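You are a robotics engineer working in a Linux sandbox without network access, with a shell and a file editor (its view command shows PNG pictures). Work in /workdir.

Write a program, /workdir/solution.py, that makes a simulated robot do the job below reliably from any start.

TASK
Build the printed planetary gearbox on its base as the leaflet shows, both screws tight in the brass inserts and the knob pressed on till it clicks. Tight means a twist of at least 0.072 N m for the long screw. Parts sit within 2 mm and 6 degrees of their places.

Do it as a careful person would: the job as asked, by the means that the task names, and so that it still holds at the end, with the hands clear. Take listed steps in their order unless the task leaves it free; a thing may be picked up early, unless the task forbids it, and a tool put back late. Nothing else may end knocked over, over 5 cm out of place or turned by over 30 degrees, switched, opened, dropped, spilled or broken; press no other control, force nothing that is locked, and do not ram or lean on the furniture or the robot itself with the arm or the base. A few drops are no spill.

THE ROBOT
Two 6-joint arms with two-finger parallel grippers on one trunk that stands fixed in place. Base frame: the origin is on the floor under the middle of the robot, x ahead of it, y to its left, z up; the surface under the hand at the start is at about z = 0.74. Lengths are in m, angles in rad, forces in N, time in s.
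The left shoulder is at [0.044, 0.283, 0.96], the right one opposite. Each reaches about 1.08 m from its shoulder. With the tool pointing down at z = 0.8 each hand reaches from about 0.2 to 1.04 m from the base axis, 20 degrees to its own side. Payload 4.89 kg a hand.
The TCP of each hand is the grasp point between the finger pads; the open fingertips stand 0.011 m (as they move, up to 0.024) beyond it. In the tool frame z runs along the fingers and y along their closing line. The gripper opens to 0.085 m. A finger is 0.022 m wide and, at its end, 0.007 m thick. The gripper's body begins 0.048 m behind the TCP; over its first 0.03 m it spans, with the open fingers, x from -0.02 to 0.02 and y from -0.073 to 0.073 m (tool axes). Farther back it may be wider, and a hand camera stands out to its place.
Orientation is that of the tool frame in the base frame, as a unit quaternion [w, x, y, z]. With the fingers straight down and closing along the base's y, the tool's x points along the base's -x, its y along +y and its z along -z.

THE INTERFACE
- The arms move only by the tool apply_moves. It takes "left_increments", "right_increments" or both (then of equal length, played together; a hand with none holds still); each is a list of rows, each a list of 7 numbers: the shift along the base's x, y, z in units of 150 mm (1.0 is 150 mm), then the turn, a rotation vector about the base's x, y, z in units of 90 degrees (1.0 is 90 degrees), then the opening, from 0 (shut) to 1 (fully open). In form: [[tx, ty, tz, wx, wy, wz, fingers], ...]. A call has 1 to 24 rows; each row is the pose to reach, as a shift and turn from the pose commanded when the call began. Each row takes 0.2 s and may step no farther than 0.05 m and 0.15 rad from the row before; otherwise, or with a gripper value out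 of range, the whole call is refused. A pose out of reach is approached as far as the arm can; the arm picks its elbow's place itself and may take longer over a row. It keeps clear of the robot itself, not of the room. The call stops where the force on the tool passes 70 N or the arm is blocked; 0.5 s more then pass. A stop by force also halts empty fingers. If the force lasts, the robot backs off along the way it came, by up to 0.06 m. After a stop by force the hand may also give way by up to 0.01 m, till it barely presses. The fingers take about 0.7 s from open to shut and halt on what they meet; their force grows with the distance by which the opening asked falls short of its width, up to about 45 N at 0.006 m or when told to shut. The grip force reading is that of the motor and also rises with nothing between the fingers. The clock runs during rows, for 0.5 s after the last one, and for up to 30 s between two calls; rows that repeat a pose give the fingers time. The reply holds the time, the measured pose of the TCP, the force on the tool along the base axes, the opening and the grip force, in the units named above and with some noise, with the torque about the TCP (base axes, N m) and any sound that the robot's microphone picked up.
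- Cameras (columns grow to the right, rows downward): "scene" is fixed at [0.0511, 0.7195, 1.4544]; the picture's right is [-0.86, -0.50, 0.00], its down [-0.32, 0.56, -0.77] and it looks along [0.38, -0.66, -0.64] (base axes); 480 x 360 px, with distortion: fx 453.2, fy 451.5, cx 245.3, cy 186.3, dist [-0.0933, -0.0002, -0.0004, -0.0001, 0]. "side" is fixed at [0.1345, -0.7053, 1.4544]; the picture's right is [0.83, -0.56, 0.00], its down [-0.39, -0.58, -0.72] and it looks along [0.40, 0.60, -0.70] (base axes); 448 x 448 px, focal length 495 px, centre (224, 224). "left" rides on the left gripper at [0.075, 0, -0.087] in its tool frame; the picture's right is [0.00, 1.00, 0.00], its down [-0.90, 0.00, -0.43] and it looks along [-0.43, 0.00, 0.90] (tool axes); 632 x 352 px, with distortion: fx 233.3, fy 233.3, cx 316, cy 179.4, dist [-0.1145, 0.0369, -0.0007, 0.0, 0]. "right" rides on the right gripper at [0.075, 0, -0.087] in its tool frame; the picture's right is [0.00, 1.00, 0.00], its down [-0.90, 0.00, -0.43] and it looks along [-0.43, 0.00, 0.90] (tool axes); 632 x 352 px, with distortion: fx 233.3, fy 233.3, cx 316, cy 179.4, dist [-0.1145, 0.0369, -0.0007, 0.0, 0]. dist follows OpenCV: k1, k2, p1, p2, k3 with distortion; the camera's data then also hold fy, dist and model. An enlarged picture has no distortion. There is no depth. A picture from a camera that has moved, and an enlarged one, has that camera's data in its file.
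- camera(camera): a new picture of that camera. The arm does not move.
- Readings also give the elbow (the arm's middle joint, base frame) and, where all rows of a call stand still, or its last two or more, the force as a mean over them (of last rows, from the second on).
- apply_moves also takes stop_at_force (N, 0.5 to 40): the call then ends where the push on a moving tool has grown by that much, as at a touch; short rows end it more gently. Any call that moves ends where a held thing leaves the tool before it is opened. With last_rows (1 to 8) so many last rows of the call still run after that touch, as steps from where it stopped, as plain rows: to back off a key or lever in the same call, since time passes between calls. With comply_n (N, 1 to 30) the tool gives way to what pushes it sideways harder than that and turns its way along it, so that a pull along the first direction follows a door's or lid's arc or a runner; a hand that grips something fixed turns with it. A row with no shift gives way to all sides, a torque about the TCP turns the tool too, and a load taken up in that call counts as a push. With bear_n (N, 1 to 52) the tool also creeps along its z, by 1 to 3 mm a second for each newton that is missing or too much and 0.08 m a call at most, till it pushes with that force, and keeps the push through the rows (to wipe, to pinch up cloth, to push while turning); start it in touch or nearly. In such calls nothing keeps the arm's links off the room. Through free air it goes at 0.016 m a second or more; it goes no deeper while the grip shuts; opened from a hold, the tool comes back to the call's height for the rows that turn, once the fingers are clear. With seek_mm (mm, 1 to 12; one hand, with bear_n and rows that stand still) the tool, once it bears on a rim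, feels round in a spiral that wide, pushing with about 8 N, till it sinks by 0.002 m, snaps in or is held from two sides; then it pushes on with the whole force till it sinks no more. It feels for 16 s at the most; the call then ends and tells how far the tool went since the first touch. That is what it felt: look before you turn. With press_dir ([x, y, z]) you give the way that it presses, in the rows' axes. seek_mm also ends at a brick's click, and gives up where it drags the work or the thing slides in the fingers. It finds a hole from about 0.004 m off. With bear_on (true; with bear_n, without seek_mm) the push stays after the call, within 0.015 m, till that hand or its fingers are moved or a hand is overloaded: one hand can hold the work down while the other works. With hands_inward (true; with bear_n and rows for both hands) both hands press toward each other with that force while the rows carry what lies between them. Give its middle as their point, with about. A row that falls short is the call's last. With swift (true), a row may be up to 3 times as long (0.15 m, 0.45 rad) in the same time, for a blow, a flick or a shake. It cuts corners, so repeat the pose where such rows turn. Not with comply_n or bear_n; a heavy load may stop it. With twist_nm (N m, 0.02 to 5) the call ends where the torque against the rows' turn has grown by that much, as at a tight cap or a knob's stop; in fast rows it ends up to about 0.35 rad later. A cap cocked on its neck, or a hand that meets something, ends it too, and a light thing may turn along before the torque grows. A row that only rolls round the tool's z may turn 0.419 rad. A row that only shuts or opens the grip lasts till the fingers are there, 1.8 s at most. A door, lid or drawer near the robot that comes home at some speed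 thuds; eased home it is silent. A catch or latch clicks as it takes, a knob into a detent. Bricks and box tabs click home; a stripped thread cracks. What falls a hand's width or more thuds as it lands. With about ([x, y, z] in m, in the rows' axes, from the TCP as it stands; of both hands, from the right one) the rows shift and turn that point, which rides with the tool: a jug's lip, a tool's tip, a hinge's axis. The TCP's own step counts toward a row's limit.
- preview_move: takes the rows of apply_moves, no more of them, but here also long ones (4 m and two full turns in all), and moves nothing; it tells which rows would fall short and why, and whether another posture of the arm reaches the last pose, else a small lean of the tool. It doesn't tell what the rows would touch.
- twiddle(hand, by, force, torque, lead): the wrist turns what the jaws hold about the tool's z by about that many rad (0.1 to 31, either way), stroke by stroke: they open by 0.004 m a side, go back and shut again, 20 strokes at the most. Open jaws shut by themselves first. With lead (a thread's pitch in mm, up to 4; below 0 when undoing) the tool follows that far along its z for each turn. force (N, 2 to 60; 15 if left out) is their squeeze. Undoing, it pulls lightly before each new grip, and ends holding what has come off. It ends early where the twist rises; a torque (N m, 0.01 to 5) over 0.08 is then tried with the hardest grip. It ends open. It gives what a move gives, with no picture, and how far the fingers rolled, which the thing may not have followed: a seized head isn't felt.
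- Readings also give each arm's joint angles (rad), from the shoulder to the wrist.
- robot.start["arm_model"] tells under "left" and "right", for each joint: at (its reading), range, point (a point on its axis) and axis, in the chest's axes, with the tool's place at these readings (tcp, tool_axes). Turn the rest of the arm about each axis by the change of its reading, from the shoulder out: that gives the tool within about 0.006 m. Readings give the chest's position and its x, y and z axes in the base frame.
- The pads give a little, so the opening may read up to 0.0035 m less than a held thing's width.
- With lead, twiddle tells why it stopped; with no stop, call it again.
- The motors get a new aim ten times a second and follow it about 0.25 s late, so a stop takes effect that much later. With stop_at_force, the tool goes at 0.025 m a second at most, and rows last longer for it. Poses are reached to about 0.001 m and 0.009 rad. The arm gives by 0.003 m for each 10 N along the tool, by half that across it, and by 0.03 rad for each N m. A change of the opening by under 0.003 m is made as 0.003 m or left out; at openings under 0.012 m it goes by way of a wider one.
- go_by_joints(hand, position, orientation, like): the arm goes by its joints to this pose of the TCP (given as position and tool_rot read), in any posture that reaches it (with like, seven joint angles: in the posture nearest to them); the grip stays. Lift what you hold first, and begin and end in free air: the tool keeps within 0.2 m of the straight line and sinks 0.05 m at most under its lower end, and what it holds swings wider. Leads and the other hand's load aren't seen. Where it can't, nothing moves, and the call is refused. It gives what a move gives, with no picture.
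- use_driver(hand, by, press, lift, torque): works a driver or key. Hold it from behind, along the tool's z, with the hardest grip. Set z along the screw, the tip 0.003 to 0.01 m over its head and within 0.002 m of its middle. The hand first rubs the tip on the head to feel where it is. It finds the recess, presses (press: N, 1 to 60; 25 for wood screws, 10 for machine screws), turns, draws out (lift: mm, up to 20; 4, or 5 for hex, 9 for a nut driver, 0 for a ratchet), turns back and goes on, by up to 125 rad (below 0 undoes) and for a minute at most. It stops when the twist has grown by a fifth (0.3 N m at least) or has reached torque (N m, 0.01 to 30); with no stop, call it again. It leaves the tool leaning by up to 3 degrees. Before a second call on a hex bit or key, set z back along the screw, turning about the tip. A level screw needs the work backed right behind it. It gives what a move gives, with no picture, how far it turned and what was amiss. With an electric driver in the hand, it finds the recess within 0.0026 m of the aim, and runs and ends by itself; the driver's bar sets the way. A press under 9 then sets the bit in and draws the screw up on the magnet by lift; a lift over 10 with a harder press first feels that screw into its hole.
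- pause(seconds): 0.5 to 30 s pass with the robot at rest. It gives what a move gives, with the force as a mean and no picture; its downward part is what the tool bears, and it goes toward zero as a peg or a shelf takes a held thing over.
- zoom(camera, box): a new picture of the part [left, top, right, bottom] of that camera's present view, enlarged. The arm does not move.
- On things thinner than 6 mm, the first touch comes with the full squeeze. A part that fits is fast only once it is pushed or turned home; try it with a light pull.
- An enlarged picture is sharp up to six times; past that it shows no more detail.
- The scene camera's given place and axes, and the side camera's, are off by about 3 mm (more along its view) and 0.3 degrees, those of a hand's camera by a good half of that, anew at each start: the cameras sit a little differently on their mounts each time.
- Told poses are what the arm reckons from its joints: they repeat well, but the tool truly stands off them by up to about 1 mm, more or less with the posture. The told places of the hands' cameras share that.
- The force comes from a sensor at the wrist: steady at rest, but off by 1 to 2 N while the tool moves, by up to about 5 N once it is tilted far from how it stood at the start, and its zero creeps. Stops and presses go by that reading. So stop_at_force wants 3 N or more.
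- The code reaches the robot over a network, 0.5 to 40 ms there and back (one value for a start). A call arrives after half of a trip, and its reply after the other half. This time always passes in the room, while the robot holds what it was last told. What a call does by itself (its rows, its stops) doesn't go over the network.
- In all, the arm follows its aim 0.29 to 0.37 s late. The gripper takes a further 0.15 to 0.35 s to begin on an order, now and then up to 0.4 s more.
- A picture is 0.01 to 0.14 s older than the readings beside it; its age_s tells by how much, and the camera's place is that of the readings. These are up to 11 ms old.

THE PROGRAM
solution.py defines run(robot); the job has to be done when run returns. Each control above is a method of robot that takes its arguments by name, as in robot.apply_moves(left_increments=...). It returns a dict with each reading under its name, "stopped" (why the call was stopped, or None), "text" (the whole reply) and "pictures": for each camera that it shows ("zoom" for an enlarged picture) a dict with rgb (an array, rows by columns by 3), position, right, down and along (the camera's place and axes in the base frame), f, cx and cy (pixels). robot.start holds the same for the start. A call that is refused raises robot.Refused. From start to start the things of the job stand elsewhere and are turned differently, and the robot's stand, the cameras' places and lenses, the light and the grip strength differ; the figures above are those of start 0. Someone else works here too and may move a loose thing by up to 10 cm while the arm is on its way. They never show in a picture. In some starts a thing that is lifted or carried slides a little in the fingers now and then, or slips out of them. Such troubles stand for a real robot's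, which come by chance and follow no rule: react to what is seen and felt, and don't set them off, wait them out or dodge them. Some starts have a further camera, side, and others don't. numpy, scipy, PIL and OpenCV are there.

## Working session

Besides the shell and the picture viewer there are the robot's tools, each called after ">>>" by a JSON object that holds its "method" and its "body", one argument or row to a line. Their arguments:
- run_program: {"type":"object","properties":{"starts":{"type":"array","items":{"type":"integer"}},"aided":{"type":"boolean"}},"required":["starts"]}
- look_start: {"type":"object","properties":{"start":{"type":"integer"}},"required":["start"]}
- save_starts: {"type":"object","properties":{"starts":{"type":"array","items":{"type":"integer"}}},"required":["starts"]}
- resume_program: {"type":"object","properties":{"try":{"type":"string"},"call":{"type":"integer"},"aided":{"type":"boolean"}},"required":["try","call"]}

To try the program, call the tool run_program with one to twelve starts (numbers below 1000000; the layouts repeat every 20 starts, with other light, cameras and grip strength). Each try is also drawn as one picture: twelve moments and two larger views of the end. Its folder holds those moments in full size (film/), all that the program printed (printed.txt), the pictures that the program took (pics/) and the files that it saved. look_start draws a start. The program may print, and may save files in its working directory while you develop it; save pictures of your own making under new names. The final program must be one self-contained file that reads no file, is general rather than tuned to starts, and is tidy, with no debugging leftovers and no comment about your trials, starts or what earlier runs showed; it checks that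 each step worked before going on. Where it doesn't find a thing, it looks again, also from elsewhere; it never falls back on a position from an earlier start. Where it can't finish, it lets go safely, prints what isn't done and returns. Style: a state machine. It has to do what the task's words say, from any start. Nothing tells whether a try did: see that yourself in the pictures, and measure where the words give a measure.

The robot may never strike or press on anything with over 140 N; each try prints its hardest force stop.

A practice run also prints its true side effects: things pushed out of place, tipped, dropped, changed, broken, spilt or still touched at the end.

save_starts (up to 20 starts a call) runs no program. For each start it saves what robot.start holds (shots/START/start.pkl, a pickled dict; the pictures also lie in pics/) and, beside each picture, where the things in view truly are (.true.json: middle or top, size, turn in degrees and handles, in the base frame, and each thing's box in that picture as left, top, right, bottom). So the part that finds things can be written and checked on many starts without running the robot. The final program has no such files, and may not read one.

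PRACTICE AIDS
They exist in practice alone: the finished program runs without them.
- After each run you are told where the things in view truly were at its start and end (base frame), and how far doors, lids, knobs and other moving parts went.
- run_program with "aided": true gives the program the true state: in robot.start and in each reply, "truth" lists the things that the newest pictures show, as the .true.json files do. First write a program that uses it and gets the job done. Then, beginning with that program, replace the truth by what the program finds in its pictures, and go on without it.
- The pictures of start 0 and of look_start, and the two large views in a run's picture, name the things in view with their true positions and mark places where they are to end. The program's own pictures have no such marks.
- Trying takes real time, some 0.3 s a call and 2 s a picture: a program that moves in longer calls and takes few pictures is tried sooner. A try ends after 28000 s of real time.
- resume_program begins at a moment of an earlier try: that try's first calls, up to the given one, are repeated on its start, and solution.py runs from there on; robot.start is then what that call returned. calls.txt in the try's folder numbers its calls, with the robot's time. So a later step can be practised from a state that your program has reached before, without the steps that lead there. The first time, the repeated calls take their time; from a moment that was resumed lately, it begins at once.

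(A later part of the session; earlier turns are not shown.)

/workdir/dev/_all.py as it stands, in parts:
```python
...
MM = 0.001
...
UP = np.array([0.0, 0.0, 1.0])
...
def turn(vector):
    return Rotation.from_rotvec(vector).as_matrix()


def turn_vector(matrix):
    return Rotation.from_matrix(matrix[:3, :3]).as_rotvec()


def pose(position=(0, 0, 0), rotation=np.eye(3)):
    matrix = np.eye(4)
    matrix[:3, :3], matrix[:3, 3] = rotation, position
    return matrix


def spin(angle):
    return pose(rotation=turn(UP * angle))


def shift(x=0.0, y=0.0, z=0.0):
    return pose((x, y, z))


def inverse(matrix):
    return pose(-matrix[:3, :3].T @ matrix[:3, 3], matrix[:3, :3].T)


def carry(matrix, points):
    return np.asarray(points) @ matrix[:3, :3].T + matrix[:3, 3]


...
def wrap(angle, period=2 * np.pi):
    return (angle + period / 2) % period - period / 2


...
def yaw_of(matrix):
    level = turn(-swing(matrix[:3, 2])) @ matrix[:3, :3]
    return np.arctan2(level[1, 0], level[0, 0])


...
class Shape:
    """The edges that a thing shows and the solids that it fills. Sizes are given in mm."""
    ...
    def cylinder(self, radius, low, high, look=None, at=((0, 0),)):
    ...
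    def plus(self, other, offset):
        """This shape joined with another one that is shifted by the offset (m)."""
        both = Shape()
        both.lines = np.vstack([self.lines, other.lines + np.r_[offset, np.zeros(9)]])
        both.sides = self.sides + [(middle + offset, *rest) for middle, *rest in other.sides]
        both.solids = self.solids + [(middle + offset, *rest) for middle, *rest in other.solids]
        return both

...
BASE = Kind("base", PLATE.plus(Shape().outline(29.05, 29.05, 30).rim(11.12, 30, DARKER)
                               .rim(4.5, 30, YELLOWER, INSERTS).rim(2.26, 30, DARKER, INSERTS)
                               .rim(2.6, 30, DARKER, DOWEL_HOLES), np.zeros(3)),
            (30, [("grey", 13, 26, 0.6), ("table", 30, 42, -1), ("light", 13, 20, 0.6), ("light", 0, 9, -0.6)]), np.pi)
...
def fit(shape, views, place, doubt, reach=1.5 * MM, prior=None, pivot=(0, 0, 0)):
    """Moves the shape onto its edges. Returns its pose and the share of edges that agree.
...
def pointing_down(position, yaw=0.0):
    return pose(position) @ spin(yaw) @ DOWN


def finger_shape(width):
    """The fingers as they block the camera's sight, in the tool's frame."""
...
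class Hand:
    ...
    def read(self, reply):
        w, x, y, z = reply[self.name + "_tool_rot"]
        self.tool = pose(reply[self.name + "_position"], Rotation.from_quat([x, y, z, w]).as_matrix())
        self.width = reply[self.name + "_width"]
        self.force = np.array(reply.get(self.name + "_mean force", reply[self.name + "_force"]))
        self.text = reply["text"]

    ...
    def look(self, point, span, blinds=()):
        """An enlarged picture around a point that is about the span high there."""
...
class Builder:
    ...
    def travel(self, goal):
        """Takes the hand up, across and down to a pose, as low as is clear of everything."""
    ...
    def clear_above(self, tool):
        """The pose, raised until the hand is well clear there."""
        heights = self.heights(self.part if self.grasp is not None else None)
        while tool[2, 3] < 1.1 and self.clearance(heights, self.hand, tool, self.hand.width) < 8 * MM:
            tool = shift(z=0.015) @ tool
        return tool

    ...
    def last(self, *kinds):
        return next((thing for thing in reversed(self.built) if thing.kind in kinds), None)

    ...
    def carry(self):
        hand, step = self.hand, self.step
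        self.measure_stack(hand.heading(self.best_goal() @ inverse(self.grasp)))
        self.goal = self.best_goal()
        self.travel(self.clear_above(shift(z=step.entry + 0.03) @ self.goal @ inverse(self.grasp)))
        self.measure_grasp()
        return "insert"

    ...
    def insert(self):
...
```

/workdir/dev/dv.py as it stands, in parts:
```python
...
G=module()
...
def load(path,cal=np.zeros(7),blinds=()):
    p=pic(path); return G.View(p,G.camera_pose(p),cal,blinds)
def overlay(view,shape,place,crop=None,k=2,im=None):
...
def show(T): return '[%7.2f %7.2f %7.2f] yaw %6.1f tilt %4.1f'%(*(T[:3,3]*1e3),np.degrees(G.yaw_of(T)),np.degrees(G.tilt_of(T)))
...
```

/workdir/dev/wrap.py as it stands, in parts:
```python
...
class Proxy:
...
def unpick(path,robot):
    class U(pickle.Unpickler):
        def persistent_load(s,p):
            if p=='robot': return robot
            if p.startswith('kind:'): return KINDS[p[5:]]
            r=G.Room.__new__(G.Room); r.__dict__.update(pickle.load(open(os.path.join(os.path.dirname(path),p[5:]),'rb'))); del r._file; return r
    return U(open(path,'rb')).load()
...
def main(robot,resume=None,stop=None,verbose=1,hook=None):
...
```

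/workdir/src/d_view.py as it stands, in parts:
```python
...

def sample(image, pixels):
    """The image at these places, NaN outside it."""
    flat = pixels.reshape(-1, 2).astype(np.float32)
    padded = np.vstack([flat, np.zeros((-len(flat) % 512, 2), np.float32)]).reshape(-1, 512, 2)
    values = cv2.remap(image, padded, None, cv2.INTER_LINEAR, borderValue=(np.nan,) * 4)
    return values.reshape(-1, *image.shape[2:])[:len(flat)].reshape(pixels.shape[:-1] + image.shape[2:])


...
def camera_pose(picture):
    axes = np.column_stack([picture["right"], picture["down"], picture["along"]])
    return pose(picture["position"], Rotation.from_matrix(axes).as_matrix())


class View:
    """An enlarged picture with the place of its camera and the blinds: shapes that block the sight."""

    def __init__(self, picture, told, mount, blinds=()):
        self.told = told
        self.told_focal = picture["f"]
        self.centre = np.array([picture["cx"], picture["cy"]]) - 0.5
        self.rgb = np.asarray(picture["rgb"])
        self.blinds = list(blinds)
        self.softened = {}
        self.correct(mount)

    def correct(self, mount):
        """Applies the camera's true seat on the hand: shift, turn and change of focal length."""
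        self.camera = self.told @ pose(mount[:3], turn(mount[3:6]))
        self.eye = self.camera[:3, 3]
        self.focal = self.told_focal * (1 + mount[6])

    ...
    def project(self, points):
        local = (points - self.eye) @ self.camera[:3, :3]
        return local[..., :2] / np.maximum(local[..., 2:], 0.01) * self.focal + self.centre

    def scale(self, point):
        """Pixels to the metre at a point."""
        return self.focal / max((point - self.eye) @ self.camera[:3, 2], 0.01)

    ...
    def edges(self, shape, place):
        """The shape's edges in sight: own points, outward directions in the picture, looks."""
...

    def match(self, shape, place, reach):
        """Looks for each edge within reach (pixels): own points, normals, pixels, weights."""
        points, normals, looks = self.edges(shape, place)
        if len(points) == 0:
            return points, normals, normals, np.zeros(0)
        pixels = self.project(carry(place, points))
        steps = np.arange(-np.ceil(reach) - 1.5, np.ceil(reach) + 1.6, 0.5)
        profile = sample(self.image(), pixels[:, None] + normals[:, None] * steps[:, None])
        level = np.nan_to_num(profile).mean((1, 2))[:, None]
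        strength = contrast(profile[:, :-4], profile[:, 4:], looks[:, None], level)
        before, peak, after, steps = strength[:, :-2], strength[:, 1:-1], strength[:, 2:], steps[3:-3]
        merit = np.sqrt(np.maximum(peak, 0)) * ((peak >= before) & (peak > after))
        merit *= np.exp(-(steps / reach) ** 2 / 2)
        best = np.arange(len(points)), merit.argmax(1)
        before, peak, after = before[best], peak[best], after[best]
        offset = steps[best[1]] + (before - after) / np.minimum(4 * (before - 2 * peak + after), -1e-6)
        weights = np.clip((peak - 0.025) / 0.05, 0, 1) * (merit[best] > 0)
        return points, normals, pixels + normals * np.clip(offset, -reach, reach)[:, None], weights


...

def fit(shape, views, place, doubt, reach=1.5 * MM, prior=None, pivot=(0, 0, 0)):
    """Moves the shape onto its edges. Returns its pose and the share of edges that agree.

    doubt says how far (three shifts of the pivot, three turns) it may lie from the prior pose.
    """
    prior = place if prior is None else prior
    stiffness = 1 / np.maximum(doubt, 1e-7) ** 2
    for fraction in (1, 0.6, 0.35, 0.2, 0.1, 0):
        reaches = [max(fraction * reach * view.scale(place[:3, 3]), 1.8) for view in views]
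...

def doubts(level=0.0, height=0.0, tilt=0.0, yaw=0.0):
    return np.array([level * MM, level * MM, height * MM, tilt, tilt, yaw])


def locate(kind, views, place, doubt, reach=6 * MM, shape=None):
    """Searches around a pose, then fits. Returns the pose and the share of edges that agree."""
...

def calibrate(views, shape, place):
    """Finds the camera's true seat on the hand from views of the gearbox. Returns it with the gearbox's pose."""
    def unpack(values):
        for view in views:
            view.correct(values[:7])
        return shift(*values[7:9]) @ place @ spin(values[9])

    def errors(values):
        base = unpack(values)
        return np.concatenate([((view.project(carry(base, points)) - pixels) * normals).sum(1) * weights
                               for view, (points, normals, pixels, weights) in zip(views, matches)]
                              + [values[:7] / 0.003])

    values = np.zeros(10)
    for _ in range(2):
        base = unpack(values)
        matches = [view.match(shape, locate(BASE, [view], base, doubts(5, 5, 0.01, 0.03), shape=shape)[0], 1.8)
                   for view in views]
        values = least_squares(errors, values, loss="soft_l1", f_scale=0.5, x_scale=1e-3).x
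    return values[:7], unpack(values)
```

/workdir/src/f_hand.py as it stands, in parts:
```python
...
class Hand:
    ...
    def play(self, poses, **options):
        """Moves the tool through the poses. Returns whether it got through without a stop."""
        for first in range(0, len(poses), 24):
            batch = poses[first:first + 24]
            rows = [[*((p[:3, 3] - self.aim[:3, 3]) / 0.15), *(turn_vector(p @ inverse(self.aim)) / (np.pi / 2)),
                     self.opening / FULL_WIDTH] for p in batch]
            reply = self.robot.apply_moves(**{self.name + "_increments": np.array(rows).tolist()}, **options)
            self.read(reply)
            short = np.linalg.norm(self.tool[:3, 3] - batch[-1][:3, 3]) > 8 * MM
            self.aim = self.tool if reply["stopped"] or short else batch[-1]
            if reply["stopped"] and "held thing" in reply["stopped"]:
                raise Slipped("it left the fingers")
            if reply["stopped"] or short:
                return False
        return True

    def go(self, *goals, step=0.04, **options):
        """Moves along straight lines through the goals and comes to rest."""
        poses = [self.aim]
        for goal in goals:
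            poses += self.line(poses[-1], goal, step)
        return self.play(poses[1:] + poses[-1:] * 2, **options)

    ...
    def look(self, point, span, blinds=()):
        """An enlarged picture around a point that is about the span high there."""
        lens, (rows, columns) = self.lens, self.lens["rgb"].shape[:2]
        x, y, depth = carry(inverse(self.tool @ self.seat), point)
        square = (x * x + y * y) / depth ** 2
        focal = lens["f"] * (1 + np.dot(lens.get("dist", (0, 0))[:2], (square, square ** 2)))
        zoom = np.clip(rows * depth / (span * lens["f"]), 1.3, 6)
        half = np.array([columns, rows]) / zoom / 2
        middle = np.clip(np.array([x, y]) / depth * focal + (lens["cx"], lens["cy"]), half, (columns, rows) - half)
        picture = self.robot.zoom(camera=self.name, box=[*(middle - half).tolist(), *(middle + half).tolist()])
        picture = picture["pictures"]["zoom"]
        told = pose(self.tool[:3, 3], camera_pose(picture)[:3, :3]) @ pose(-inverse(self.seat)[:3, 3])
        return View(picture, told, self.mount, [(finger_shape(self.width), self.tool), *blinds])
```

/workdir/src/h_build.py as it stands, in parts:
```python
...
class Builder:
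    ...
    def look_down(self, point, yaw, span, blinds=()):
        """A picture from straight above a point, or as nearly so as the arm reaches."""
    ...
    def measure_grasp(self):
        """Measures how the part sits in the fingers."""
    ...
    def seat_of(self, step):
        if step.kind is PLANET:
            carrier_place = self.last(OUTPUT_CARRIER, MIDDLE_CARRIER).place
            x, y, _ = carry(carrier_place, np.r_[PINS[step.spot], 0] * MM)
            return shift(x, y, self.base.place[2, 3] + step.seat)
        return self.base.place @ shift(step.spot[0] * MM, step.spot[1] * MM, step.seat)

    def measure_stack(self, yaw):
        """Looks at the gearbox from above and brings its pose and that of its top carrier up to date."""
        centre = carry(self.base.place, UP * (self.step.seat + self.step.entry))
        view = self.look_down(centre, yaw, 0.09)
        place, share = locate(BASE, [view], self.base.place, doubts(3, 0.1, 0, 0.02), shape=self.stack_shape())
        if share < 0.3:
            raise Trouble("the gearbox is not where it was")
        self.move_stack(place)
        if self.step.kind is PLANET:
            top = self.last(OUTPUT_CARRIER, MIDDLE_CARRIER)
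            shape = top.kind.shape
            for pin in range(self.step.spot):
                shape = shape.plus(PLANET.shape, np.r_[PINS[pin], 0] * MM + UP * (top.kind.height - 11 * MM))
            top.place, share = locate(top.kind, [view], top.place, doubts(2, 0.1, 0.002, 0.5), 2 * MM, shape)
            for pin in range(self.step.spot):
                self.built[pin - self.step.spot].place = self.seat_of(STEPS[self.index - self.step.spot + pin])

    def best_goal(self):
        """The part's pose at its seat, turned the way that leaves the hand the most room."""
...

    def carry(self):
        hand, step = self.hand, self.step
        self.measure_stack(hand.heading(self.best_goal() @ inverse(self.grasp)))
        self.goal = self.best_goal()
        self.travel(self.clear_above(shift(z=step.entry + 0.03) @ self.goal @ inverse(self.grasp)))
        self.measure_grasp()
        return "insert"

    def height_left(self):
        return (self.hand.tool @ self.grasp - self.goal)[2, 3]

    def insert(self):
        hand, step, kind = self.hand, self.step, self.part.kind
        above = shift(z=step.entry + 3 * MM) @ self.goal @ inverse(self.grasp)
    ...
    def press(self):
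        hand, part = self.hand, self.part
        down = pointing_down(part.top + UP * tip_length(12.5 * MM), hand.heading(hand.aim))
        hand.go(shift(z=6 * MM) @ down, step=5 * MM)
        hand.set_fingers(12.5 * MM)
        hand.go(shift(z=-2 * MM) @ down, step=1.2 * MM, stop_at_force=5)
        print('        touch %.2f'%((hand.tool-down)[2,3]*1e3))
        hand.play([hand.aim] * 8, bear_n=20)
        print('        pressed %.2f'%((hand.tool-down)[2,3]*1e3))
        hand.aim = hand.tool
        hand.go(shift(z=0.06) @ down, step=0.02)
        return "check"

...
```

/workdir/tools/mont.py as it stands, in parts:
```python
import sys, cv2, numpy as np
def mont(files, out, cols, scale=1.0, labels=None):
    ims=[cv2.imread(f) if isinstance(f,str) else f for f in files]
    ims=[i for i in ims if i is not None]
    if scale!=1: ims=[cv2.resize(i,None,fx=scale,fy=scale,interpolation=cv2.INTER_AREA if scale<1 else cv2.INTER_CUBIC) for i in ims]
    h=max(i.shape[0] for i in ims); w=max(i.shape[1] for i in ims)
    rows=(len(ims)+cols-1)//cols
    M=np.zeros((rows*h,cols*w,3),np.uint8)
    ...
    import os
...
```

View /workdir/runs/014_start0/fits0.jpg

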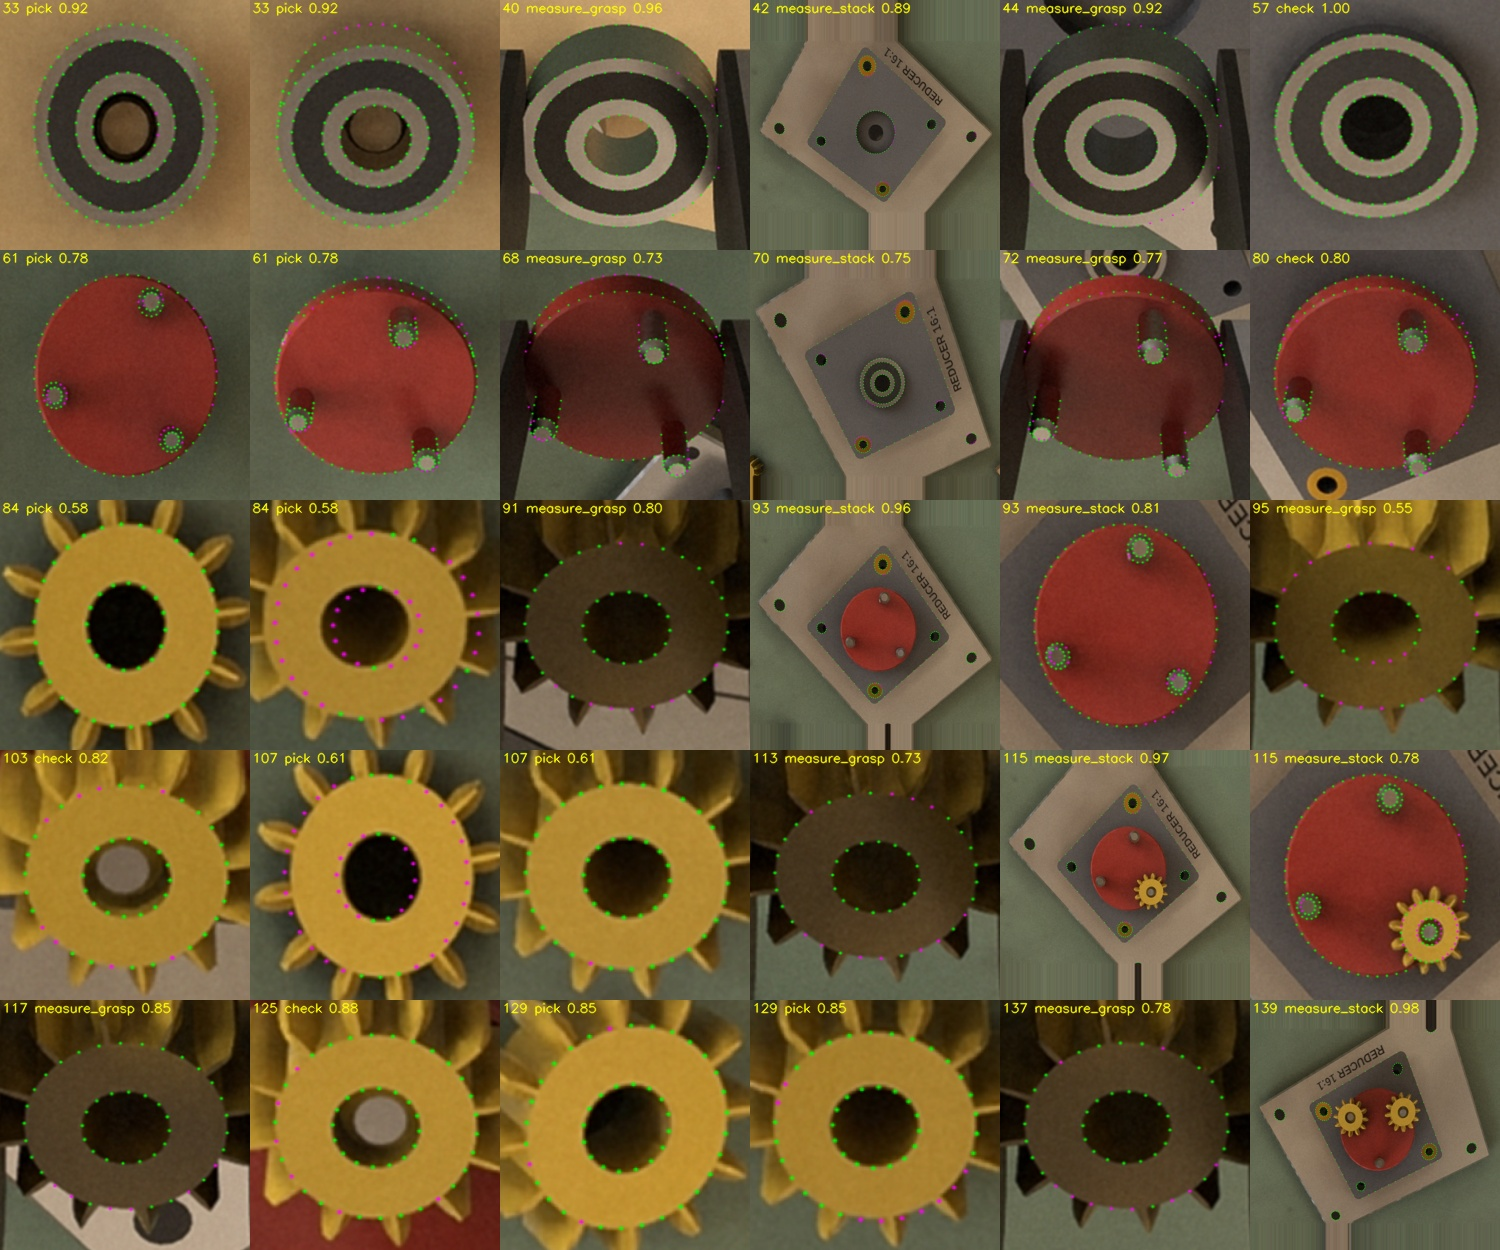

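```bash
cd /workdir; head -c 1500 runs/014_start0/calls.txt; echo; tail -5 runs/014_start0/calls.txt | cut -c1-400; ls runs/014_start0/pics | head; cat runs/014_start0/pics/$(ls runs/014_start0/pics | grep json | tail -1)
```

```text
1 1.7 s apply_moves
2 6.0 s apply_moves
3 7.2 s apply_moves
4 9.3 s apply_moves
5 9.4 s zoom
6 11.6 s apply_moves
7 11.7 s zoom
8 14.2 s apply_moves
9 14.2 s zoom
10 16.2 s apply_moves
11 16.3 s zoom
12 18.6 s apply_moves
13 18.6 s zoom
14 20.7 s apply_moves
15 20.7 s zoom
16 23.2 s apply_moves
17 23.2 s zoom
18 25.5 s apply_moves
19 25.5 s zoom
20 30.6 s apply_moves
21 30.7 s zoom
22 33.0 s apply_moves
23 33.0 s zoom
24 36.1 s apply_moves
25 36.1 s zoom
26 39.2 s apply_moves
27 39.2 s zoom
28 44.4 s apply_moves
29 44.4 s zoom
30 50.6 s apply_moves
31 50.7 s zoom
32 52.6 s apply_moves
33 52.6 s zoom
34 54.2 s apply_moves
35 55.7 s apply_moves
36 57.6 s apply_moves
37 59.5 s apply_moves
38 61.7 s apply_moves
39 63.2 s apply_moves
40 63.2 s zoom
41 66.5 s apply_moves
42 66.5 s zoom
43 69.2 s apply_moves
44 69.3 s zoom
45 70.8 s apply_moves
46 72.3 s apply_moves
47 77.8 s apply_moves
48 79.1 s apply_moves
49 84.6 s apply_moves
50 86.1 s apply_moves
51 87.8 s apply_moves
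52 89.2 s apply_moves
53 90.9 s apply_moves
54 93.4 s apply_moves
55 95.7 s apply_moves
56 97.5 s apply_moves
57 97.6 s zoom
58 100.2 s apply_moves
59 100.2 s zoom
60 102.1 s apply_moves
61 102.1 s zoom
62 103.9 s apply_moves
63 105.4 s apply_moves
64 108.1 s apply_moves
65 110.0 s apply_moves
66 112.2 s apply_moves
67 113.7 s apply_moves
68 113.7 s zoom
69 117.4 s apply_moves
70 117.5 s zoom
71 120.0 s apply_moves
72 120.0 s zoom
73 121.5 s apply_moves
74 123.0 s apply_moves
75 124.5 s apply_moves
76 129.2 s app
143 241.0 s apply_moves
144 242.7 s apply_moves
145 244.6 s apply_moves
146 245.8 s apply_moves
147 245.9 s zoom
024_zoom.json
024_zoom.png
027_zoom.json
027_zoom.png
029_zoom.json
029_zoom.png
032_zoom.json
032_zoom.png
034_zoom.json
034_zoom.png
{"position": [0.3484, 0.0338, 0.955], "right": [0.6137, 0.7896, 0.0012], "down": [0.7123, -0.5543, 0.4305], "along": [0.3407, -0.2633, -0.9026], "f": 1189.7, "cx": 316.6, "cy": 187.7, "age_s": 0.043}
```

```bash
cd /workdir; cat > solution.py <<'E'
import sys; sys.path.insert(0,'/workdir/dev')
import wrap, pickle
from dv import G, np
def run(robot):
    R=wrap.Proxy(robot); state,B,R.n=wrap.unpick('/workdir/runs/013_start0/state0019.pkl',R)
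    h=B.hand; top=B.base.top; data=[]
    zoom=robot.zoom; last={}
    def z(**k):
        last['r']=zoom(**k); return last['r']
    R.zoom=z
    rng=np.random.default_rng(1)
    for i in range(14):
        yaw=rng.uniform(-1.2,1.5); back=rng.uniform(-0.08,0.02); hh=rng.uniform(0.09,0.16)
        B.travel(B.clear_above(G.pointing_down(top+G.UP*hh,yaw)@G.shift(back)))
        for k in range(2):
            v=h.look(top,0.1); r=last['r']
            if i==0 and k==0: print(r.keys(), r['text'])
            data.append(dict(tool=h.tool.copy(),pic=r['pictures']['zoom'],reply={a:b for a,b in r.items() if a!='pictures'},seat=h.seat,aim=h.aim))
            if k==0: h.read(robot.pause(seconds=1.0))
    pickle.dump((data,B.base.place),open('cal.pkl','wb'))
E
```

```text
(no output)
```

>>> {"method": "resume_program", "body": {
  "try": "013_start0",
  "call": 19
}}

```text
start 0: the program ran to its end; ended at 93 s after 56 calls; force stops 0; side effects: none; picture: runs/015_start0/film.png
truly, at the start (base frame, m): gearbox base middle [0.396, -0.002, 0.755], turned -109.0 degrees; planet gear middle [0.419, 0.369, 0.746], turned -156.0 degrees; planet gear middle [0.328, 0.325, 0.746], turned -124.0 degrees; planet gear middle [0.216, 0.142, 0.746], turned -154.0 degrees; planet gear middle [0.554, -0.005, 0.746], turned -128.0 degrees; planet gear middle [0.492, -0.028, 0.746], turned -65.0 degrees; planet gear middle [0.237, -0.007, 0.746], turned 8.0 degrees; ball bearing middle [0.302, 0.107, 0.756], turned -90.0 degrees; ball bearing middle [0.358, 0.107, 0.756], turned -90.0 degrees; output carrier middle [0.256, -0.088, 0.757], turned 56.0 degrees; middle carrier middle [0.532, -0.257, 0.756], turned -15.0 degrees; sun gear middle [0.454, -0.277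, 0.761], turned -143.0 degrees; dowel pin middle [0.321, -0.17, 0.785], turned -81.0 degrees; dowel pin middle [0.326, -0.204, 0.785], turned -81.0 degrees; ring gear middle [0.454, 0.155, 0.752], turned 43.0 degrees; ring gear middle [0.516, 0.252, 0.752], turned -31.0 degrees
truly, at the end (base frame, m): gearbox base middle [0.396, -0.002, 0.755], turned -109.0 degrees; planet gear middle [0.419, 0.369, 0.746], turned -156.0 degrees; planet gear middle [0.328, 0.325, 0.746], turned -124.0 degrees; planet gear middle [0.216, 0.142, 0.746], turned -154.0 degrees; planet gear middle [0.554, -0.005, 0.746], turned -128.0 degrees; planet gear middle [0.492, -0.028, 0.746], turned -65.0 degrees; planet gear middle [0.237, -0.007, 0.746], turned 8.0 degrees; ball bearing middle [0.302, 0.107, 0.756], turned -90.0 degrees; ball bearing middle [0.358, 0.107, 0.756], turned -90.0 degrees; output carrier middle [0.256, -0.088, 0.757], turned 56.0 degrees; middle carrier middle [0.532, -0.257, 0.756], turned -15.0 degrees; sun gear middle [0.454, -0.277, 0.761], turned -143.0 degrees; dowel pin middle [0.321, -0.17, 0.785], turned -81.0 degrees; dowel pin middle [0.326, -0.204, 0.785], turned -81.0 degrees; ring gear middle [0.454, 0.155, 0.752], turned 43.0 degrees; ring gear middle [0.516, 0.252, 0.752], turned -31.0 degrees
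dict_keys(['stopped', 'text', '3.04 times; it has an f, cx and cy of its own', 'pictures']) 3.04 times; it has an f, cx and cy of its own
```

```bash
cd /workdir; cat > dev/t_cal.py <<'E'
import sys; sys.path.insert(0,'/workdir/dev')
from dv import *
data,base=pickle.load(open('/workdir/runs/015_start0/cal.pkl','rb'))
base[2,3]=0.74
for d in data[:12]:
    rel=G.inverse(d['tool'])@G.camera_pose(d['pic'])
    print(rel[:3,3]*1e3, G.turn_vector(rel@G.inverse(d['seat']))*1e3, (d['tool']-d['aim'])[:3,3]*1e3, d['pic']['age_s'])
print(data[0]['seat'])
def mk(d,mode):
    c=G.camera_pose(d['pic'])
    told={'told':c,'mix':G.pose(d['tool'][:3,3],c[:3,:3])@G.pose(-G.inverse(d['seat'])[:3,3]),'tool':d['tool']@d['seat']}[mode]
    return G.View(d['pic'],told,np.zeros(7),[(G.finger_shape(0.085),d['tool'])])
for mode in ('told','mix','tool'):
  for k in (0,1):
    views=[mk(d,mode) for d in data[k::2]]
    m,b=G.calibrate(views,G.BASE.shape,base)
    ps=np.array([(lambda p:np.r_[(p-b)[:3,3]*1e3,np.degrees(G.wrap(G.yaw_of(p)-G.yaw_of(b)))])(G.fit(G.BASE.shape,[v],b,G.doubts(3,3,0,0.05),pivot=(0,0,0.03))[0]) for v in views])
    print(mode,k,m*1e3,show(b),ps.std(0),np.abs(ps).max(0))
E
python dev/t_cal.py
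```

```text
[ 75.5795   0.2071 -86.8884] [-1.1072  0.5598  0.6421] [ 0.1983  0.0686 -0.0768] 0.033
[ 75.5795   0.2071 -86.8884] [-1.0862  0.5637  0.5486] [ 0.1983 -0.0314 -0.0768] 0.023
[ 74.8912   0.1196 -86.8963] [-0.7703  0.4672 -1.0564] [-0.4496  0.2964 -0.0185] 0.046
[ 74.8701   0.0219 -86.8962] [-0.7918  0.4717 -0.9145] [-0.4496  0.2964 -0.0185] 0.036
[ 75.3532   0.4304 -87.1222] [-1.6227 -0.5502 -0.6735] [-0.058   0.347  -0.4572] 0.028
[ 75.4387   0.3794 -87.0217] [-1.6925 -0.4929 -0.8168] [-0.058   0.447  -0.4572] 0.041
[ 75.3134  -0.3247 -86.5207] [0.0865 0.1609 0.3574] [-0.2017 -0.158  -0.0556] 0.048
[ 75.3134  -0.3247 -86.5207] [0.1153 0.1511 0.2521] [-0.2017 -0.158  -0.0556] 0.028
[ 75.6258  -0.3176 -86.8279] [-0.1202 -1.1566 -1.4631] [-0.3019  0.3991 -0.0092] 0.028
[ 75.5307  -0.2868 -86.8281] [-0.1046 -1.1146 -1.2395] [-0.3019  0.3991 -0.0092] 0.051
[ 75.7653  -0.0142 -86.8994] [ 0.6322 -0.853  -2.2751] [ 0.2243 -0.2813 -0.2035] 0.043
[ 75.6654  -0.0162 -86.8998] [ 0.495  -0.9882 -2.1073] [ 0.1243 -0.1813 -0.1035] 0.033
[[-0.0004 -0.9027 -0.4302  0.0756]
 [ 1.     -0.0002 -0.0007  0.0001]
 [ 0.0005 -0.4302  0.9027 -0.0867]
 [ 0.      0.      0.      1.    ]]
told 0 [ 0.7541 -1.7615  0.9553 -1.2926 -0.0008  0.3049 -0.6414] [ 395.81   -2.42  740.00] yaw   71.1 tilt  0.0 [0.1252 0.0633 0.1089 0.01  ] [0.2729 0.1001 0.3912 0.0191]
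told 1 [ 0.7516 -1.7433  0.7474 -1.2247  0.1105 -0.0651  0.1617] [ 395.83   -2.42  740.00] yaw   71.1 tilt  0.0 [0.1274 0.0548 0.091  0.0079] [0.2489 0.103  0.2945 0.0147]
mix 0 [ 0.5651 -1.182   0.2024 -1.0169  0.4872  1.0876  3.2722] [ 396.26   -2.48  740.00] yaw   71.1 tilt  0.0 [0.1048 0.1022 0.131  0.0104] [0.2533 0.2329 0.4547 0.0218]
mix 1 [ 0.4034 -1.1927  0.4565 -0.9812  1.2689  0.5361  2.1039] [ 396.23   -2.49  740.00] yaw   71.1 tilt  0.0 [0.0994 0.1023 0.1385 0.0078] [0.2442 0.2053 0.4184 0.0146]
tool 0 [ 0.4767 -1.081   0.6022 -0.6898  1.1741  0.2756  1.6415] [ 396.27   -2.42  740.00] yaw   71.1 tilt  0.0 [0.142  0.1892 0.129  0.0561] [0.3588 0.4179 0.4502 0.0985]
tool 1 [ 0.4284 -1.0867  0.601  -0.6746  1.3899  0.0459  1.4378] [ 396.26   -2.44  740.00] yaw   71.1 tilt  0.0 [0.1393 0.1838 0.1535 0.0551] [0.3242 0.3526 0.4653 0.0996]
```

```bash
cd /workdir; cat > dev/t_cal2.py <<'E'
import sys; sys.path.insert(0,'/workdir/dev')
from dv import *
fs=sorted(glob.glob('/workdir/runs/014_start0/pics/*zoom.png'))
calls=[int(l.split()[0]) for l in open('/workdir/runs/014_start0/calls.txt') if 'zoom' in l and int(l.split()[0])>19]
print(len(fs),len(calls))
F=dict(zip(calls,fs))
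views=[load(F[c]) for c in (21,23,25,27,29)]
base=G.shift(0.396,-0.002,0.74)@G.spin(np.radians(71))
m5,b=G.calibrate(views,G.BASE.shape,base); print(m5*1e3,show(b))
for m in (m5,np.array([ 0.7541,-1.7615,0.9553,-1.2926,-0.0008,0.3049,-0.6414])*1e-3):
  for kind,cs,p in ((G.BEARING,(31,33),(0.3018,0.1069,0.753)),(G.PLANET,(82,84),(0.5536,-0.0041,0.74)),(G.PLANET,(105,107),(0.492,-0.0283,0.74)),(G.PLANET,(127,129),(0.4192,0.3691,0.74))):
    print(kind.name,[ (show(r[0])[:26],round(r[1],2)) for r in (G.locate(kind,[load(F[c],m)],G.shift(*p),G.doubts(3,0.01,0,0)) for c in cs)])
  for c in (42,70,93,115,139): 
    sh=G.BASE.shape.plus(G.Shape().cylinder(23,16,35),G.UP*0.017) if c>80 else G.BASE.shape
    print(c,show(G.locate(G.BASE,[load(F[c],m)],base,G.doubts(3,0.01,0,0.03),shape=sh)[0]))
E
python dev/t_cal2.py
```

```text
36 35
[ 0.4946 -1.9398  0.2221 -2.5618  2.3614 -2.609   1.9995] [ 395.78   -2.26  740.00] yaw   71.3 tilt  0.0
bearing [('[ 301.80  106.90  753.00] ', np.float64(0.0)), ('[ 301.48  106.87  753.00] ', np.float64(0.96))]
planet [('[ 553.60   -4.10  740.00] ', np.float64(0.0)), ('[ 553.91   -4.54  740.00] ', np.float64(0.99))]
planet [('[ 492.00  -28.30  740.00] ', np.float64(0.0)), ('[ 491.61  -28.33  740.00] ', np.float64(0.99))]
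planet [('[ 419.20  369.10  740.00] ', np.float64(0.0)), ('[ 418.29  368.73  740.00] ', np.float64(0.94))]
42 [ 396.09   -1.98  740.00] yaw   71.0 tilt  0.0
70 [ 395.64   -1.40  740.00] yaw   71.3 tilt  0.0
93 [ 396.00   -2.00  740.00] yaw   71.0 tilt  0.0
115 [ 396.00   -2.00  740.00] yaw   71.0 tilt  0.0
139 [ 396.00   -2.00  740.00] yaw   71.0 tilt  0.0
bearing [('[ 301.80  106.90  753.00] ', np.float64(0.0)), ('[ 301.50  106.97  753.00] ', np.float64(0.96))]
planet [('[ 553.60   -4.10  740.00] ', np.float64(0.0)), ('[ 553.86   -4.49  740.00] ', np.float64(0.99))]
planet [('[ 492.00  -28.30  740.00] ', np.float64(0.0)), ('[ 491.61  -28.24  740.00] ', np.float64(0.99))]
planet [('[ 419.20  369.10  740.00] ', np.float64(0.0)), ('[ 418.47  368.67  740.00] ', np.float64(0.92))]
42 [ 395.91   -2.40  740.00] yaw   71.1 tilt  0.0
70 [ 395.64   -2.19  740.00] yaw   71.2 tilt  0.0
93 [ 396.00   -2.00  740.00] yaw   71.0 tilt  0.0
115 [ 396.00   -2.00  740.00] yaw   71.0 tilt  0.0
139 [ 396.00   -2.00  740.00] yaw   71.0 tilt  0.0
```

```bash
cd /workdir; sed -i 's/F=dict(zip(calls,fs))/F=dict(zip(calls,fs[1:]))/' dev/t_cal2.py; python dev/t_cal2.py
```

```text
36 35
[ 0.2797 -2.2108  0.2816 -3.3755  2.2438 -1.8581  1.7969] [ 395.86   -2.46  740.00] yaw   71.2 tilt  0.0
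bearing [('[ 301.44  106.68  753.00] ', np.float64(0.96)), ('[ 301.39  106.96  753.00] ', np.float64(0.9))]
planet [('[ 553.90   -4.71  740.00] ', np.float64(0.99)), ('[ 553.55   -4.71  740.00] ', np.float64(0.99))]
planet [('[ 491.58  -28.52  740.00] ', np.float64(0.99)), ('[ 491.72  -28.21  740.00] ', np.float64(0.98))]
planet [('[ 418.29  368.50  740.00] ', np.float64(0.94)), ('[ 418.42  368.89  740.00] ', np.float64(0.96))]
42 [ 395.74   -2.60  740.00] yaw   71.2 tilt  0.0
70 [ 396.06   -2.49  740.00] yaw   71.2 tilt  0.0
93 [ 396.33   -2.79  740.00] yaw   71.3 tilt  0.0
115 [ 395.92   -2.65  740.00] yaw   71.3 tilt  0.0
139 [ 395.80   -2.50  740.00] yaw   71.3 tilt  0.0
bearing [('[ 301.50  106.97  753.00] ', np.float64(0.96)), ('[ 301.42  107.02  753.00] ', np.float64(0.9))]
planet [('[ 553.86   -4.49  740.00] ', np.float64(0.99)), ('[ 553.60   -4.64  740.00] ', np.float64(0.99))]
planet [('[ 491.61  -28.24  740.00] ', np.float64(0.99)), ('[ 491.76  -28.13  740.00] ', np.float64(0.98))]
planet [('[ 418.47  368.67  740.00] ', np.float64(0.92)), ('[ 418.46  368.96  740.00] ', np.float64(0.96))]
42 [ 395.80   -2.30  740.00] yaw   71.1 tilt  0.0
70 [ 395.97   -2.20  740.00] yaw   71.1 tilt  0.0
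93 [ 396.29   -2.53  740.00] yaw   71.1 tilt  0.0
115 [ 395.87   -2.39  740.00] yaw   71.1 tilt  0.0
139 [ 396.03   -2.38  740.00] yaw   71.1 tilt  0.0
```

```bash
cd /workdir; python - <<'E'
p='src/d_view.py'; s=open(p).read()
s=s[:s.index('def calibrate(')]+'''def calibrate(views, shape, place):
    """Finds the camera's true seat on the hand from views of the gearbox. Returns it with the gearbox's pose."""
    spread = np.r_[np.repeat([1.5, 2, 3], [3, 3, 1]), 10, 10, 50, np.full(3 * len(views), 0.15)] * MM

    def unpack(values):
        for view in views:
            view.correct(values[:7])
        return shift(*values[7:9]) @ place @ spin(values[9])

    def errors(values):
        base, rows = unpack(values), [0.5 * values / spread]
        for view, wobble, (points, normals, pixels, weights) in zip(views, values[10:].reshape(-1, 3), matches):
            rows.append(((view.project(carry(base, points) + wobble) - pixels) * normals).sum(1) * weights)
        return np.concatenate(rows)

    values = np.zeros(len(spread))
    for _ in range(2):
        base = unpack(values)
        matches = [view.match(shape, locate(BASE, [view], base, doubts(5, 5, 0.01, 0.03), shape=shape)[0], 1.8)
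                   for view in views]
        values = least_squares(errors, values, loss="soft_l1", f_scale=0.5, x_scale=1e-3).x
    return values[:7], unpack(values)


'''
open(p,'w').write(s)
E
cat >> dev/t_cal.py <<'E'
print()
views=[mk(d,'told') for d in data[0::2]]
for sub in (range(14),range(0,5),range(5,10),range(9,14),range(0,14,3)):
    m,b=G.calibrate([views[i] for i in sub],G.BASE.shape,base)
    for v in views: v.correct(m)
    ps=np.array([(lambda p:np.r_[(p-b)[:3,3]*1e3,np.degrees(G.wrap(G.yaw_of(p)-G.yaw_of(b)))])(G.fit(G.BASE.shape,[v],b,G.doubts(3,3,0,0.05),pivot=(0,0,0.03))[0]) for v in views])
    print(m*1e3,show(b),ps.std(0),np.abs(ps).max(0))
E
sed -i "s/^for mode in ('told','mix','tool'):/for mode in ():/" dev/t_cal.py; python dev/t_cal.py | tail -5;  python dev/t_cal2.py | head -10
```

```text
[ 0.5844 -1.3593  0.0901  0.2847  0.7162  0.4634  2.8618] [ 395.81   -2.43  740.00] yaw   71.1 tilt  0.0 [0.1346 0.0665 0.1158 0.0106] [0.267  0.1438 0.2457 0.0223]
[ 0.5696 -1.4199 -0.15    0.2428  0.7966  0.4148  3.994 ] [ 395.80   -2.45  740.00] yaw   71.1 tilt  0.0 [0.1375 0.0704 0.1239 0.0107] [0.2625 0.1864 0.2819 0.0286]
[ 0.652  -1.3263  0.2863  0.1819  0.2892  0.8317  2.0265] [ 395.86   -2.41  740.00] yaw   71.1 tilt  0.0 [0.1341 0.0778 0.1059 0.0098] [0.232  0.138  0.2215 0.0187]
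[ 0.5912 -1.3013  0.2107  0.344   0.7052  0.5406  2.2234] [ 395.74   -2.42  740.00] yaw   71.1 tilt  0.0 [0.1347 0.0715 0.1096 0.0103] [0.353  0.1339 0.2386 0.0225]
[ 0.5786 -1.3807  0.1348  0.3856  0.9412  0.2496  2.3569] [ 395.83   -2.35  740.00] yaw   71.1 tilt  0.0 [0.141  0.082  0.1122 0.0107] [0.3141 0.1652 0.2485 0.0227]
36 35
[ 0.4446 -1.4822  0.3111 -0.0823  1.1901 -0.923   1.867 ] [ 395.86   -2.50  740.00] yaw   71.2 tilt  0.0
bearing [('[ 301.49  106.76  753.00] ', np.float64(0.96)), ('[ 301.48  106.95  753.00] ', np.float64(0.9))]
planet [('[ 553.83   -4.69  740.00] ', np.float64(0.99)), ('[ 553.66   -4.72  740.00] ', np.float64(0.99))]
planet [('[ 491.60  -28.45  740.00] ', np.float64(0.99)), ('[ 491.82  -28.21  740.00] ', np.float64(0.98))]
planet [('[ 418.40  368.57  740.00] ', np.float64(0.92)), ('[ 418.52  368.89  740.00] ', np.float64(0.96))]
42 [ 395.79   -2.53  740.00] yaw   71.2 tilt  0.0
70 [ 396.06   -2.42  740.00] yaw   71.2 tilt  0.0
93 [ 396.31   -2.75  740.00] yaw   71.2 tilt  0.0
115 [ 395.89   -2.61  740.00] yaw   71.2 tilt  0.0
```

```bash
cd /workdir; python - <<'E'
p='src/d_view.py'; s=open(p).read()
a=s.index('def fit('); b=s.index('def doubts(')
s=s[:a]+'''def fit(shape, views, place, doubt, reach=1.5 * MM, pivot=(0, 0, 0)):
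    """Moves the shape onto its edges. Returns its pose and the share of edges that agree.

    doubt says how far (three shifts of the pivot, three turns) it may lie from the given pose.
    Each picture may be shifted a little too, as the camera's place is not told exactly.
    """
    prior, scales = place, np.array([view.scale(place[:3, 3]) for view in views])
    stiffness = 1 / np.r_[np.maximum(doubt, 1e-7), np.repeat(WOBBLE * scales, 2)] ** 2
    wobbles = np.zeros((len(views), 2))
    for fraction in (1, 0.6, 0.35, 0.2, 0.1, 0):
        reaches = np.maximum(fraction * reach * scales, 1.8)
        matches = [view.match(shape, place, r, wobble) for view, r, wobble in zip(views, reaches, wobbles)]
        for _ in range(4):
            centre, agree = carry(place, pivot), []
            away = np.r_[centre - carry(prior, pivot), turn_vector(place @ inverse(prior)), wobbles.ravel()]
            normal, pull = np.diag(stiffness), stiffness * away
            for i, (view, (points, normals, pixels, weights)) in enumerate(zip(views, matches)):
                world = carry(place, points)
                seen = view.project(world)
                errors = ((seen + wobbles[i] - pixels) * normals).sum(1)
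                slopes = np.column_stack([((view.project(world + axis) - seen) * normals).sum(1) / 1e-5
                                          for axis in np.eye(3) * 1e-5])
                slopes = np.hstack([slopes, np.cross(world - centre, slopes), np.kron(np.eye(len(views))[i], normals)])
                agree.append(weights * (np.abs(errors) < np.clip(0.15 * MM * scales[i], 0.6, 1.5)))
                weights = weights / (1 + (errors / (0.3 * reaches[i])) ** 2) ** 2
                normal += slopes.T @ (slopes * weights[:, None])
                pull = pull + slopes.T @ (errors * weights)
            change = -np.linalg.solve(normal, pull)
            place = pose(centre + change[:3], turn(change[3:6])) @ pose(-centre) @ place
            wobbles += change[6:].reshape(-1, 2)
    agree = np.concatenate(agree)
    return place, agree.sum() / max(len(agree), 20)


'''+s[b:]
s=s.replace('''    def match(self, shape, place, reach):''','''    def match(self, shape, place, reach, wobble=0):''')
s=s.replace('''        pixels = self.project(carry(place, points))
        steps =''','''        pixels = self.project(carry(place, points)) + wobble
        steps =''')
s=s.replace('''np.r_[np.repeat([1.5, 2, 3], [3, 3, 1]), 10, 10, 50, np.full(3 * len(views), 0.15)] * MM''','''np.r_[np.repeat([1.5, 2, 3, 10, 50], [3, 3, 1, 2, 1]) * MM, np.full(3 * len(views), WOBBLE)]''')
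s=s.replace('''def sample(image''','''WOBBLE = 0.15 * MM


def sample(image''',1)
s=s.replace('''    def __init__(self, picture, told, mount, blinds=()):
        self.told = told
''','''    def __init__(self, picture, mount, blinds=()):
        self.told = camera_pose(picture)
''')
open(p,'w').write(s)
p='src/f_hand.py'; s=open(p).read()
s=s.replace('''        picture = picture["pictures"]["zoom"]
        told = pose(self.tool[:3, 3], camera_pose(picture)[:3, :3]) @ pose(-inverse(self.seat)[:3, 3])
        return View(picture, told, self.mount,''','''        return View(picture["pictures"]["zoom"], self.mount,''')
s=s.replace("short = np.linalg.norm(self.tool[:3, 3] - batch[-1][:3, 3]) > 8 * MM","short = np.linalg.norm(self.tool[:3, 3] - batch[-1][:3, 3]) > 12 * MM")
s=s.replace('''self.aim = self.tool if reply["stopped"] or short else batch[-1]''','''self.aim = self.tool if reply["stopped"] or short or "bear_n" in options else batch[-1]''')
open(p,'w').write(s)
p='dev/dv.py'; s=open(p).read()
s=s.replace("G.View(p,G.camera_pose(p),cal,blinds)","G.View(p,cal,blinds)")
open(p,'w').write(s)
p='src/h_build.py'; s=open(p).read()
s=s.replace('''    def measure_stack(self, yaw):
        """Looks at the gearbox from above and brings its pose and that of its top carrier up to date."""
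        centre = carry(self.base.place, UP * (self.step.seat + self.step.entry))
        view = self.look_down(centre, yaw, 0.09)
''','''    def measure_stack(self):
        """Looks at the gearbox and brings its pose and that of its top carrier up to date."""
        centre = carry(self.base.place, UP * max(0.03, self.step.seat))
        view = self.hand.look(centre, 0.1, [(self.part.kind.shape, self.hand.tool @ self.grasp)])
''')
a=s.index('    def carry(self):'); b=s.index('    def height_left')
s=s[:a]+'''    def carry(self):
        hand, step = self.hand, self.step
        self.goal = self.best_goal()
        back = max(self.part.kind.width / 2 - 8 * MM, 0)
        self.travel(self.clear_above(shift(z=step.entry + 0.045) @ self.goal @ inverse(self.grasp) @ shift(-back)))
        self.measure_grasp()
        self.measure_stack()
        seat = self.seat_of(step)
        self.goal = seat @ spin(wrap(yaw_of(self.goal) - yaw_of(seat), np.pi * 2) if step.kind.period != np.pi / 2
                                else np.round((yaw_of(self.goal) - yaw_of(seat)) / (np.pi / 2)) * np.pi / 2)
        return "insert"

'''+s[b:]
s=s.replace('''        hand.aim = hand.tool
        hand.go(shift(z=0.06)''','''        hand.go(shift(z=0.06)''')
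open(p,'w').write(s)
E
ls runs/014_start0/*.pkl | tail -3
cat > solution.py <<'E'
import sys; sys.path.insert(0,'/workdir/dev')
import wrap
from dv import np
def hook(B,s):
    B.right.mount=np.array([0.5844,-1.3593,0.0901,0.2847,0.7162,0.4634,2.8618])*1e-3
def run(robot):
    wrap.main(robot,resume='/workdir/runs/014_start0/state0146.pkl',stop=lambda B,s:B.index>=9,hook=hook)
E
python -c "
import sys; sys.path.insert(0,'dev'); import dv"
```

```text
runs/014_start0/state0141.pkl
runs/014_start0/state0143.pkl
runs/014_start0/state0146.pkl
```

>>> {"method": "resume_program", "body": {
  "try": "014_start0",
  "call": 146
}}

```text
start 0: the program ran to its end; ended at 314 s after 32 calls; force stops 0; side effects: gear pin0 is still touched; picture: runs/016_start0/film.png
truly, at the start (base frame, m): gearbox base middle [0.396, -0.002, 0.755], turned -109.0 degrees; planet gear middle [0.419, 0.369, 0.746], turned -156.0 degrees; planet gear middle [0.328, 0.325, 0.746], turned -124.0 degrees; planet gear middle [0.216, 0.142, 0.746], turned -154.0 degrees; planet gear middle [0.554, -0.005, 0.746], turned -128.0 degrees; planet gear middle [0.492, -0.028, 0.746], turned -65.0 degrees; planet gear middle [0.237, -0.007, 0.746], turned 8.0 degrees; ball bearing middle [0.302, 0.107, 0.756], turned -90.0 degrees; ball bearing middle [0.358, 0.107, 0.756], turned -90.0 degrees; output carrier middle [0.256, -0.088, 0.757], turned 56.0 degrees; middle carrier middle [0.532, -0.257, 0.756], turned -15.0 degrees; sun gear middle [0.454, -0.277, 0.761], turned -143.0 degrees; dowel pin middle [0.321, -0.17, 0.785], turned -81.0 degrees; dowel pin middle [0.326, -0.204, 0.785], turned -81.0 degrees; ring gear middle [0.454, 0.155, 0.752], turned 43.0 degrees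; ring gear middle [0.516, 0.252, 0.752], turned -31.0 degrees
truly, at the end (base frame, m): gearbox base middle [0.397, -0.002, 0.755], turned -109.0 degrees; planet gear middle [0.419, 0.369, 0.746], turned -156.0 degrees; planet gear middle [0.328, 0.325, 0.746], turned -124.0 degrees; planet gear middle [0.216, 0.142, 0.746], turned -154.0 degrees; planet gear middle [0.597, 0.026, 0.749], turned -15.0 degrees; planet gear middle [0.492, -0.028, 0.746], turned -65.0 degrees; ball bearing middle [0.397, -0.002, 0.769], turned -86.0 degrees; ball bearing middle [0.358, 0.107, 0.756], turned -90.0 degrees; output carrier middle [0.397, -0.002, 0.774], turned 88.0 degrees; middle carrier middle [0.532, -0.257, 0.756], turned -15.0 degrees; sun gear middle [0.454, -0.277, 0.761], turned -143.0 degrees; dowel pin middle [0.382, 0.027, 0.789], turned -80.0 degrees; dowel pin middle [0.326, -0.204, 0.785], turned -81.0 degrees; ring gear middle [0.454, 0.155, 0.752], turned 43.0 degrees; ring gear middle [0.516, 0.252, 0.752], turned -31.0 degrees; gearbox cover middle [0.413, -0.166, 0.754], turned -108.0 degrees
END index 5 calls 178 real 84 cpu 2 Trouble('it did not go in')
```

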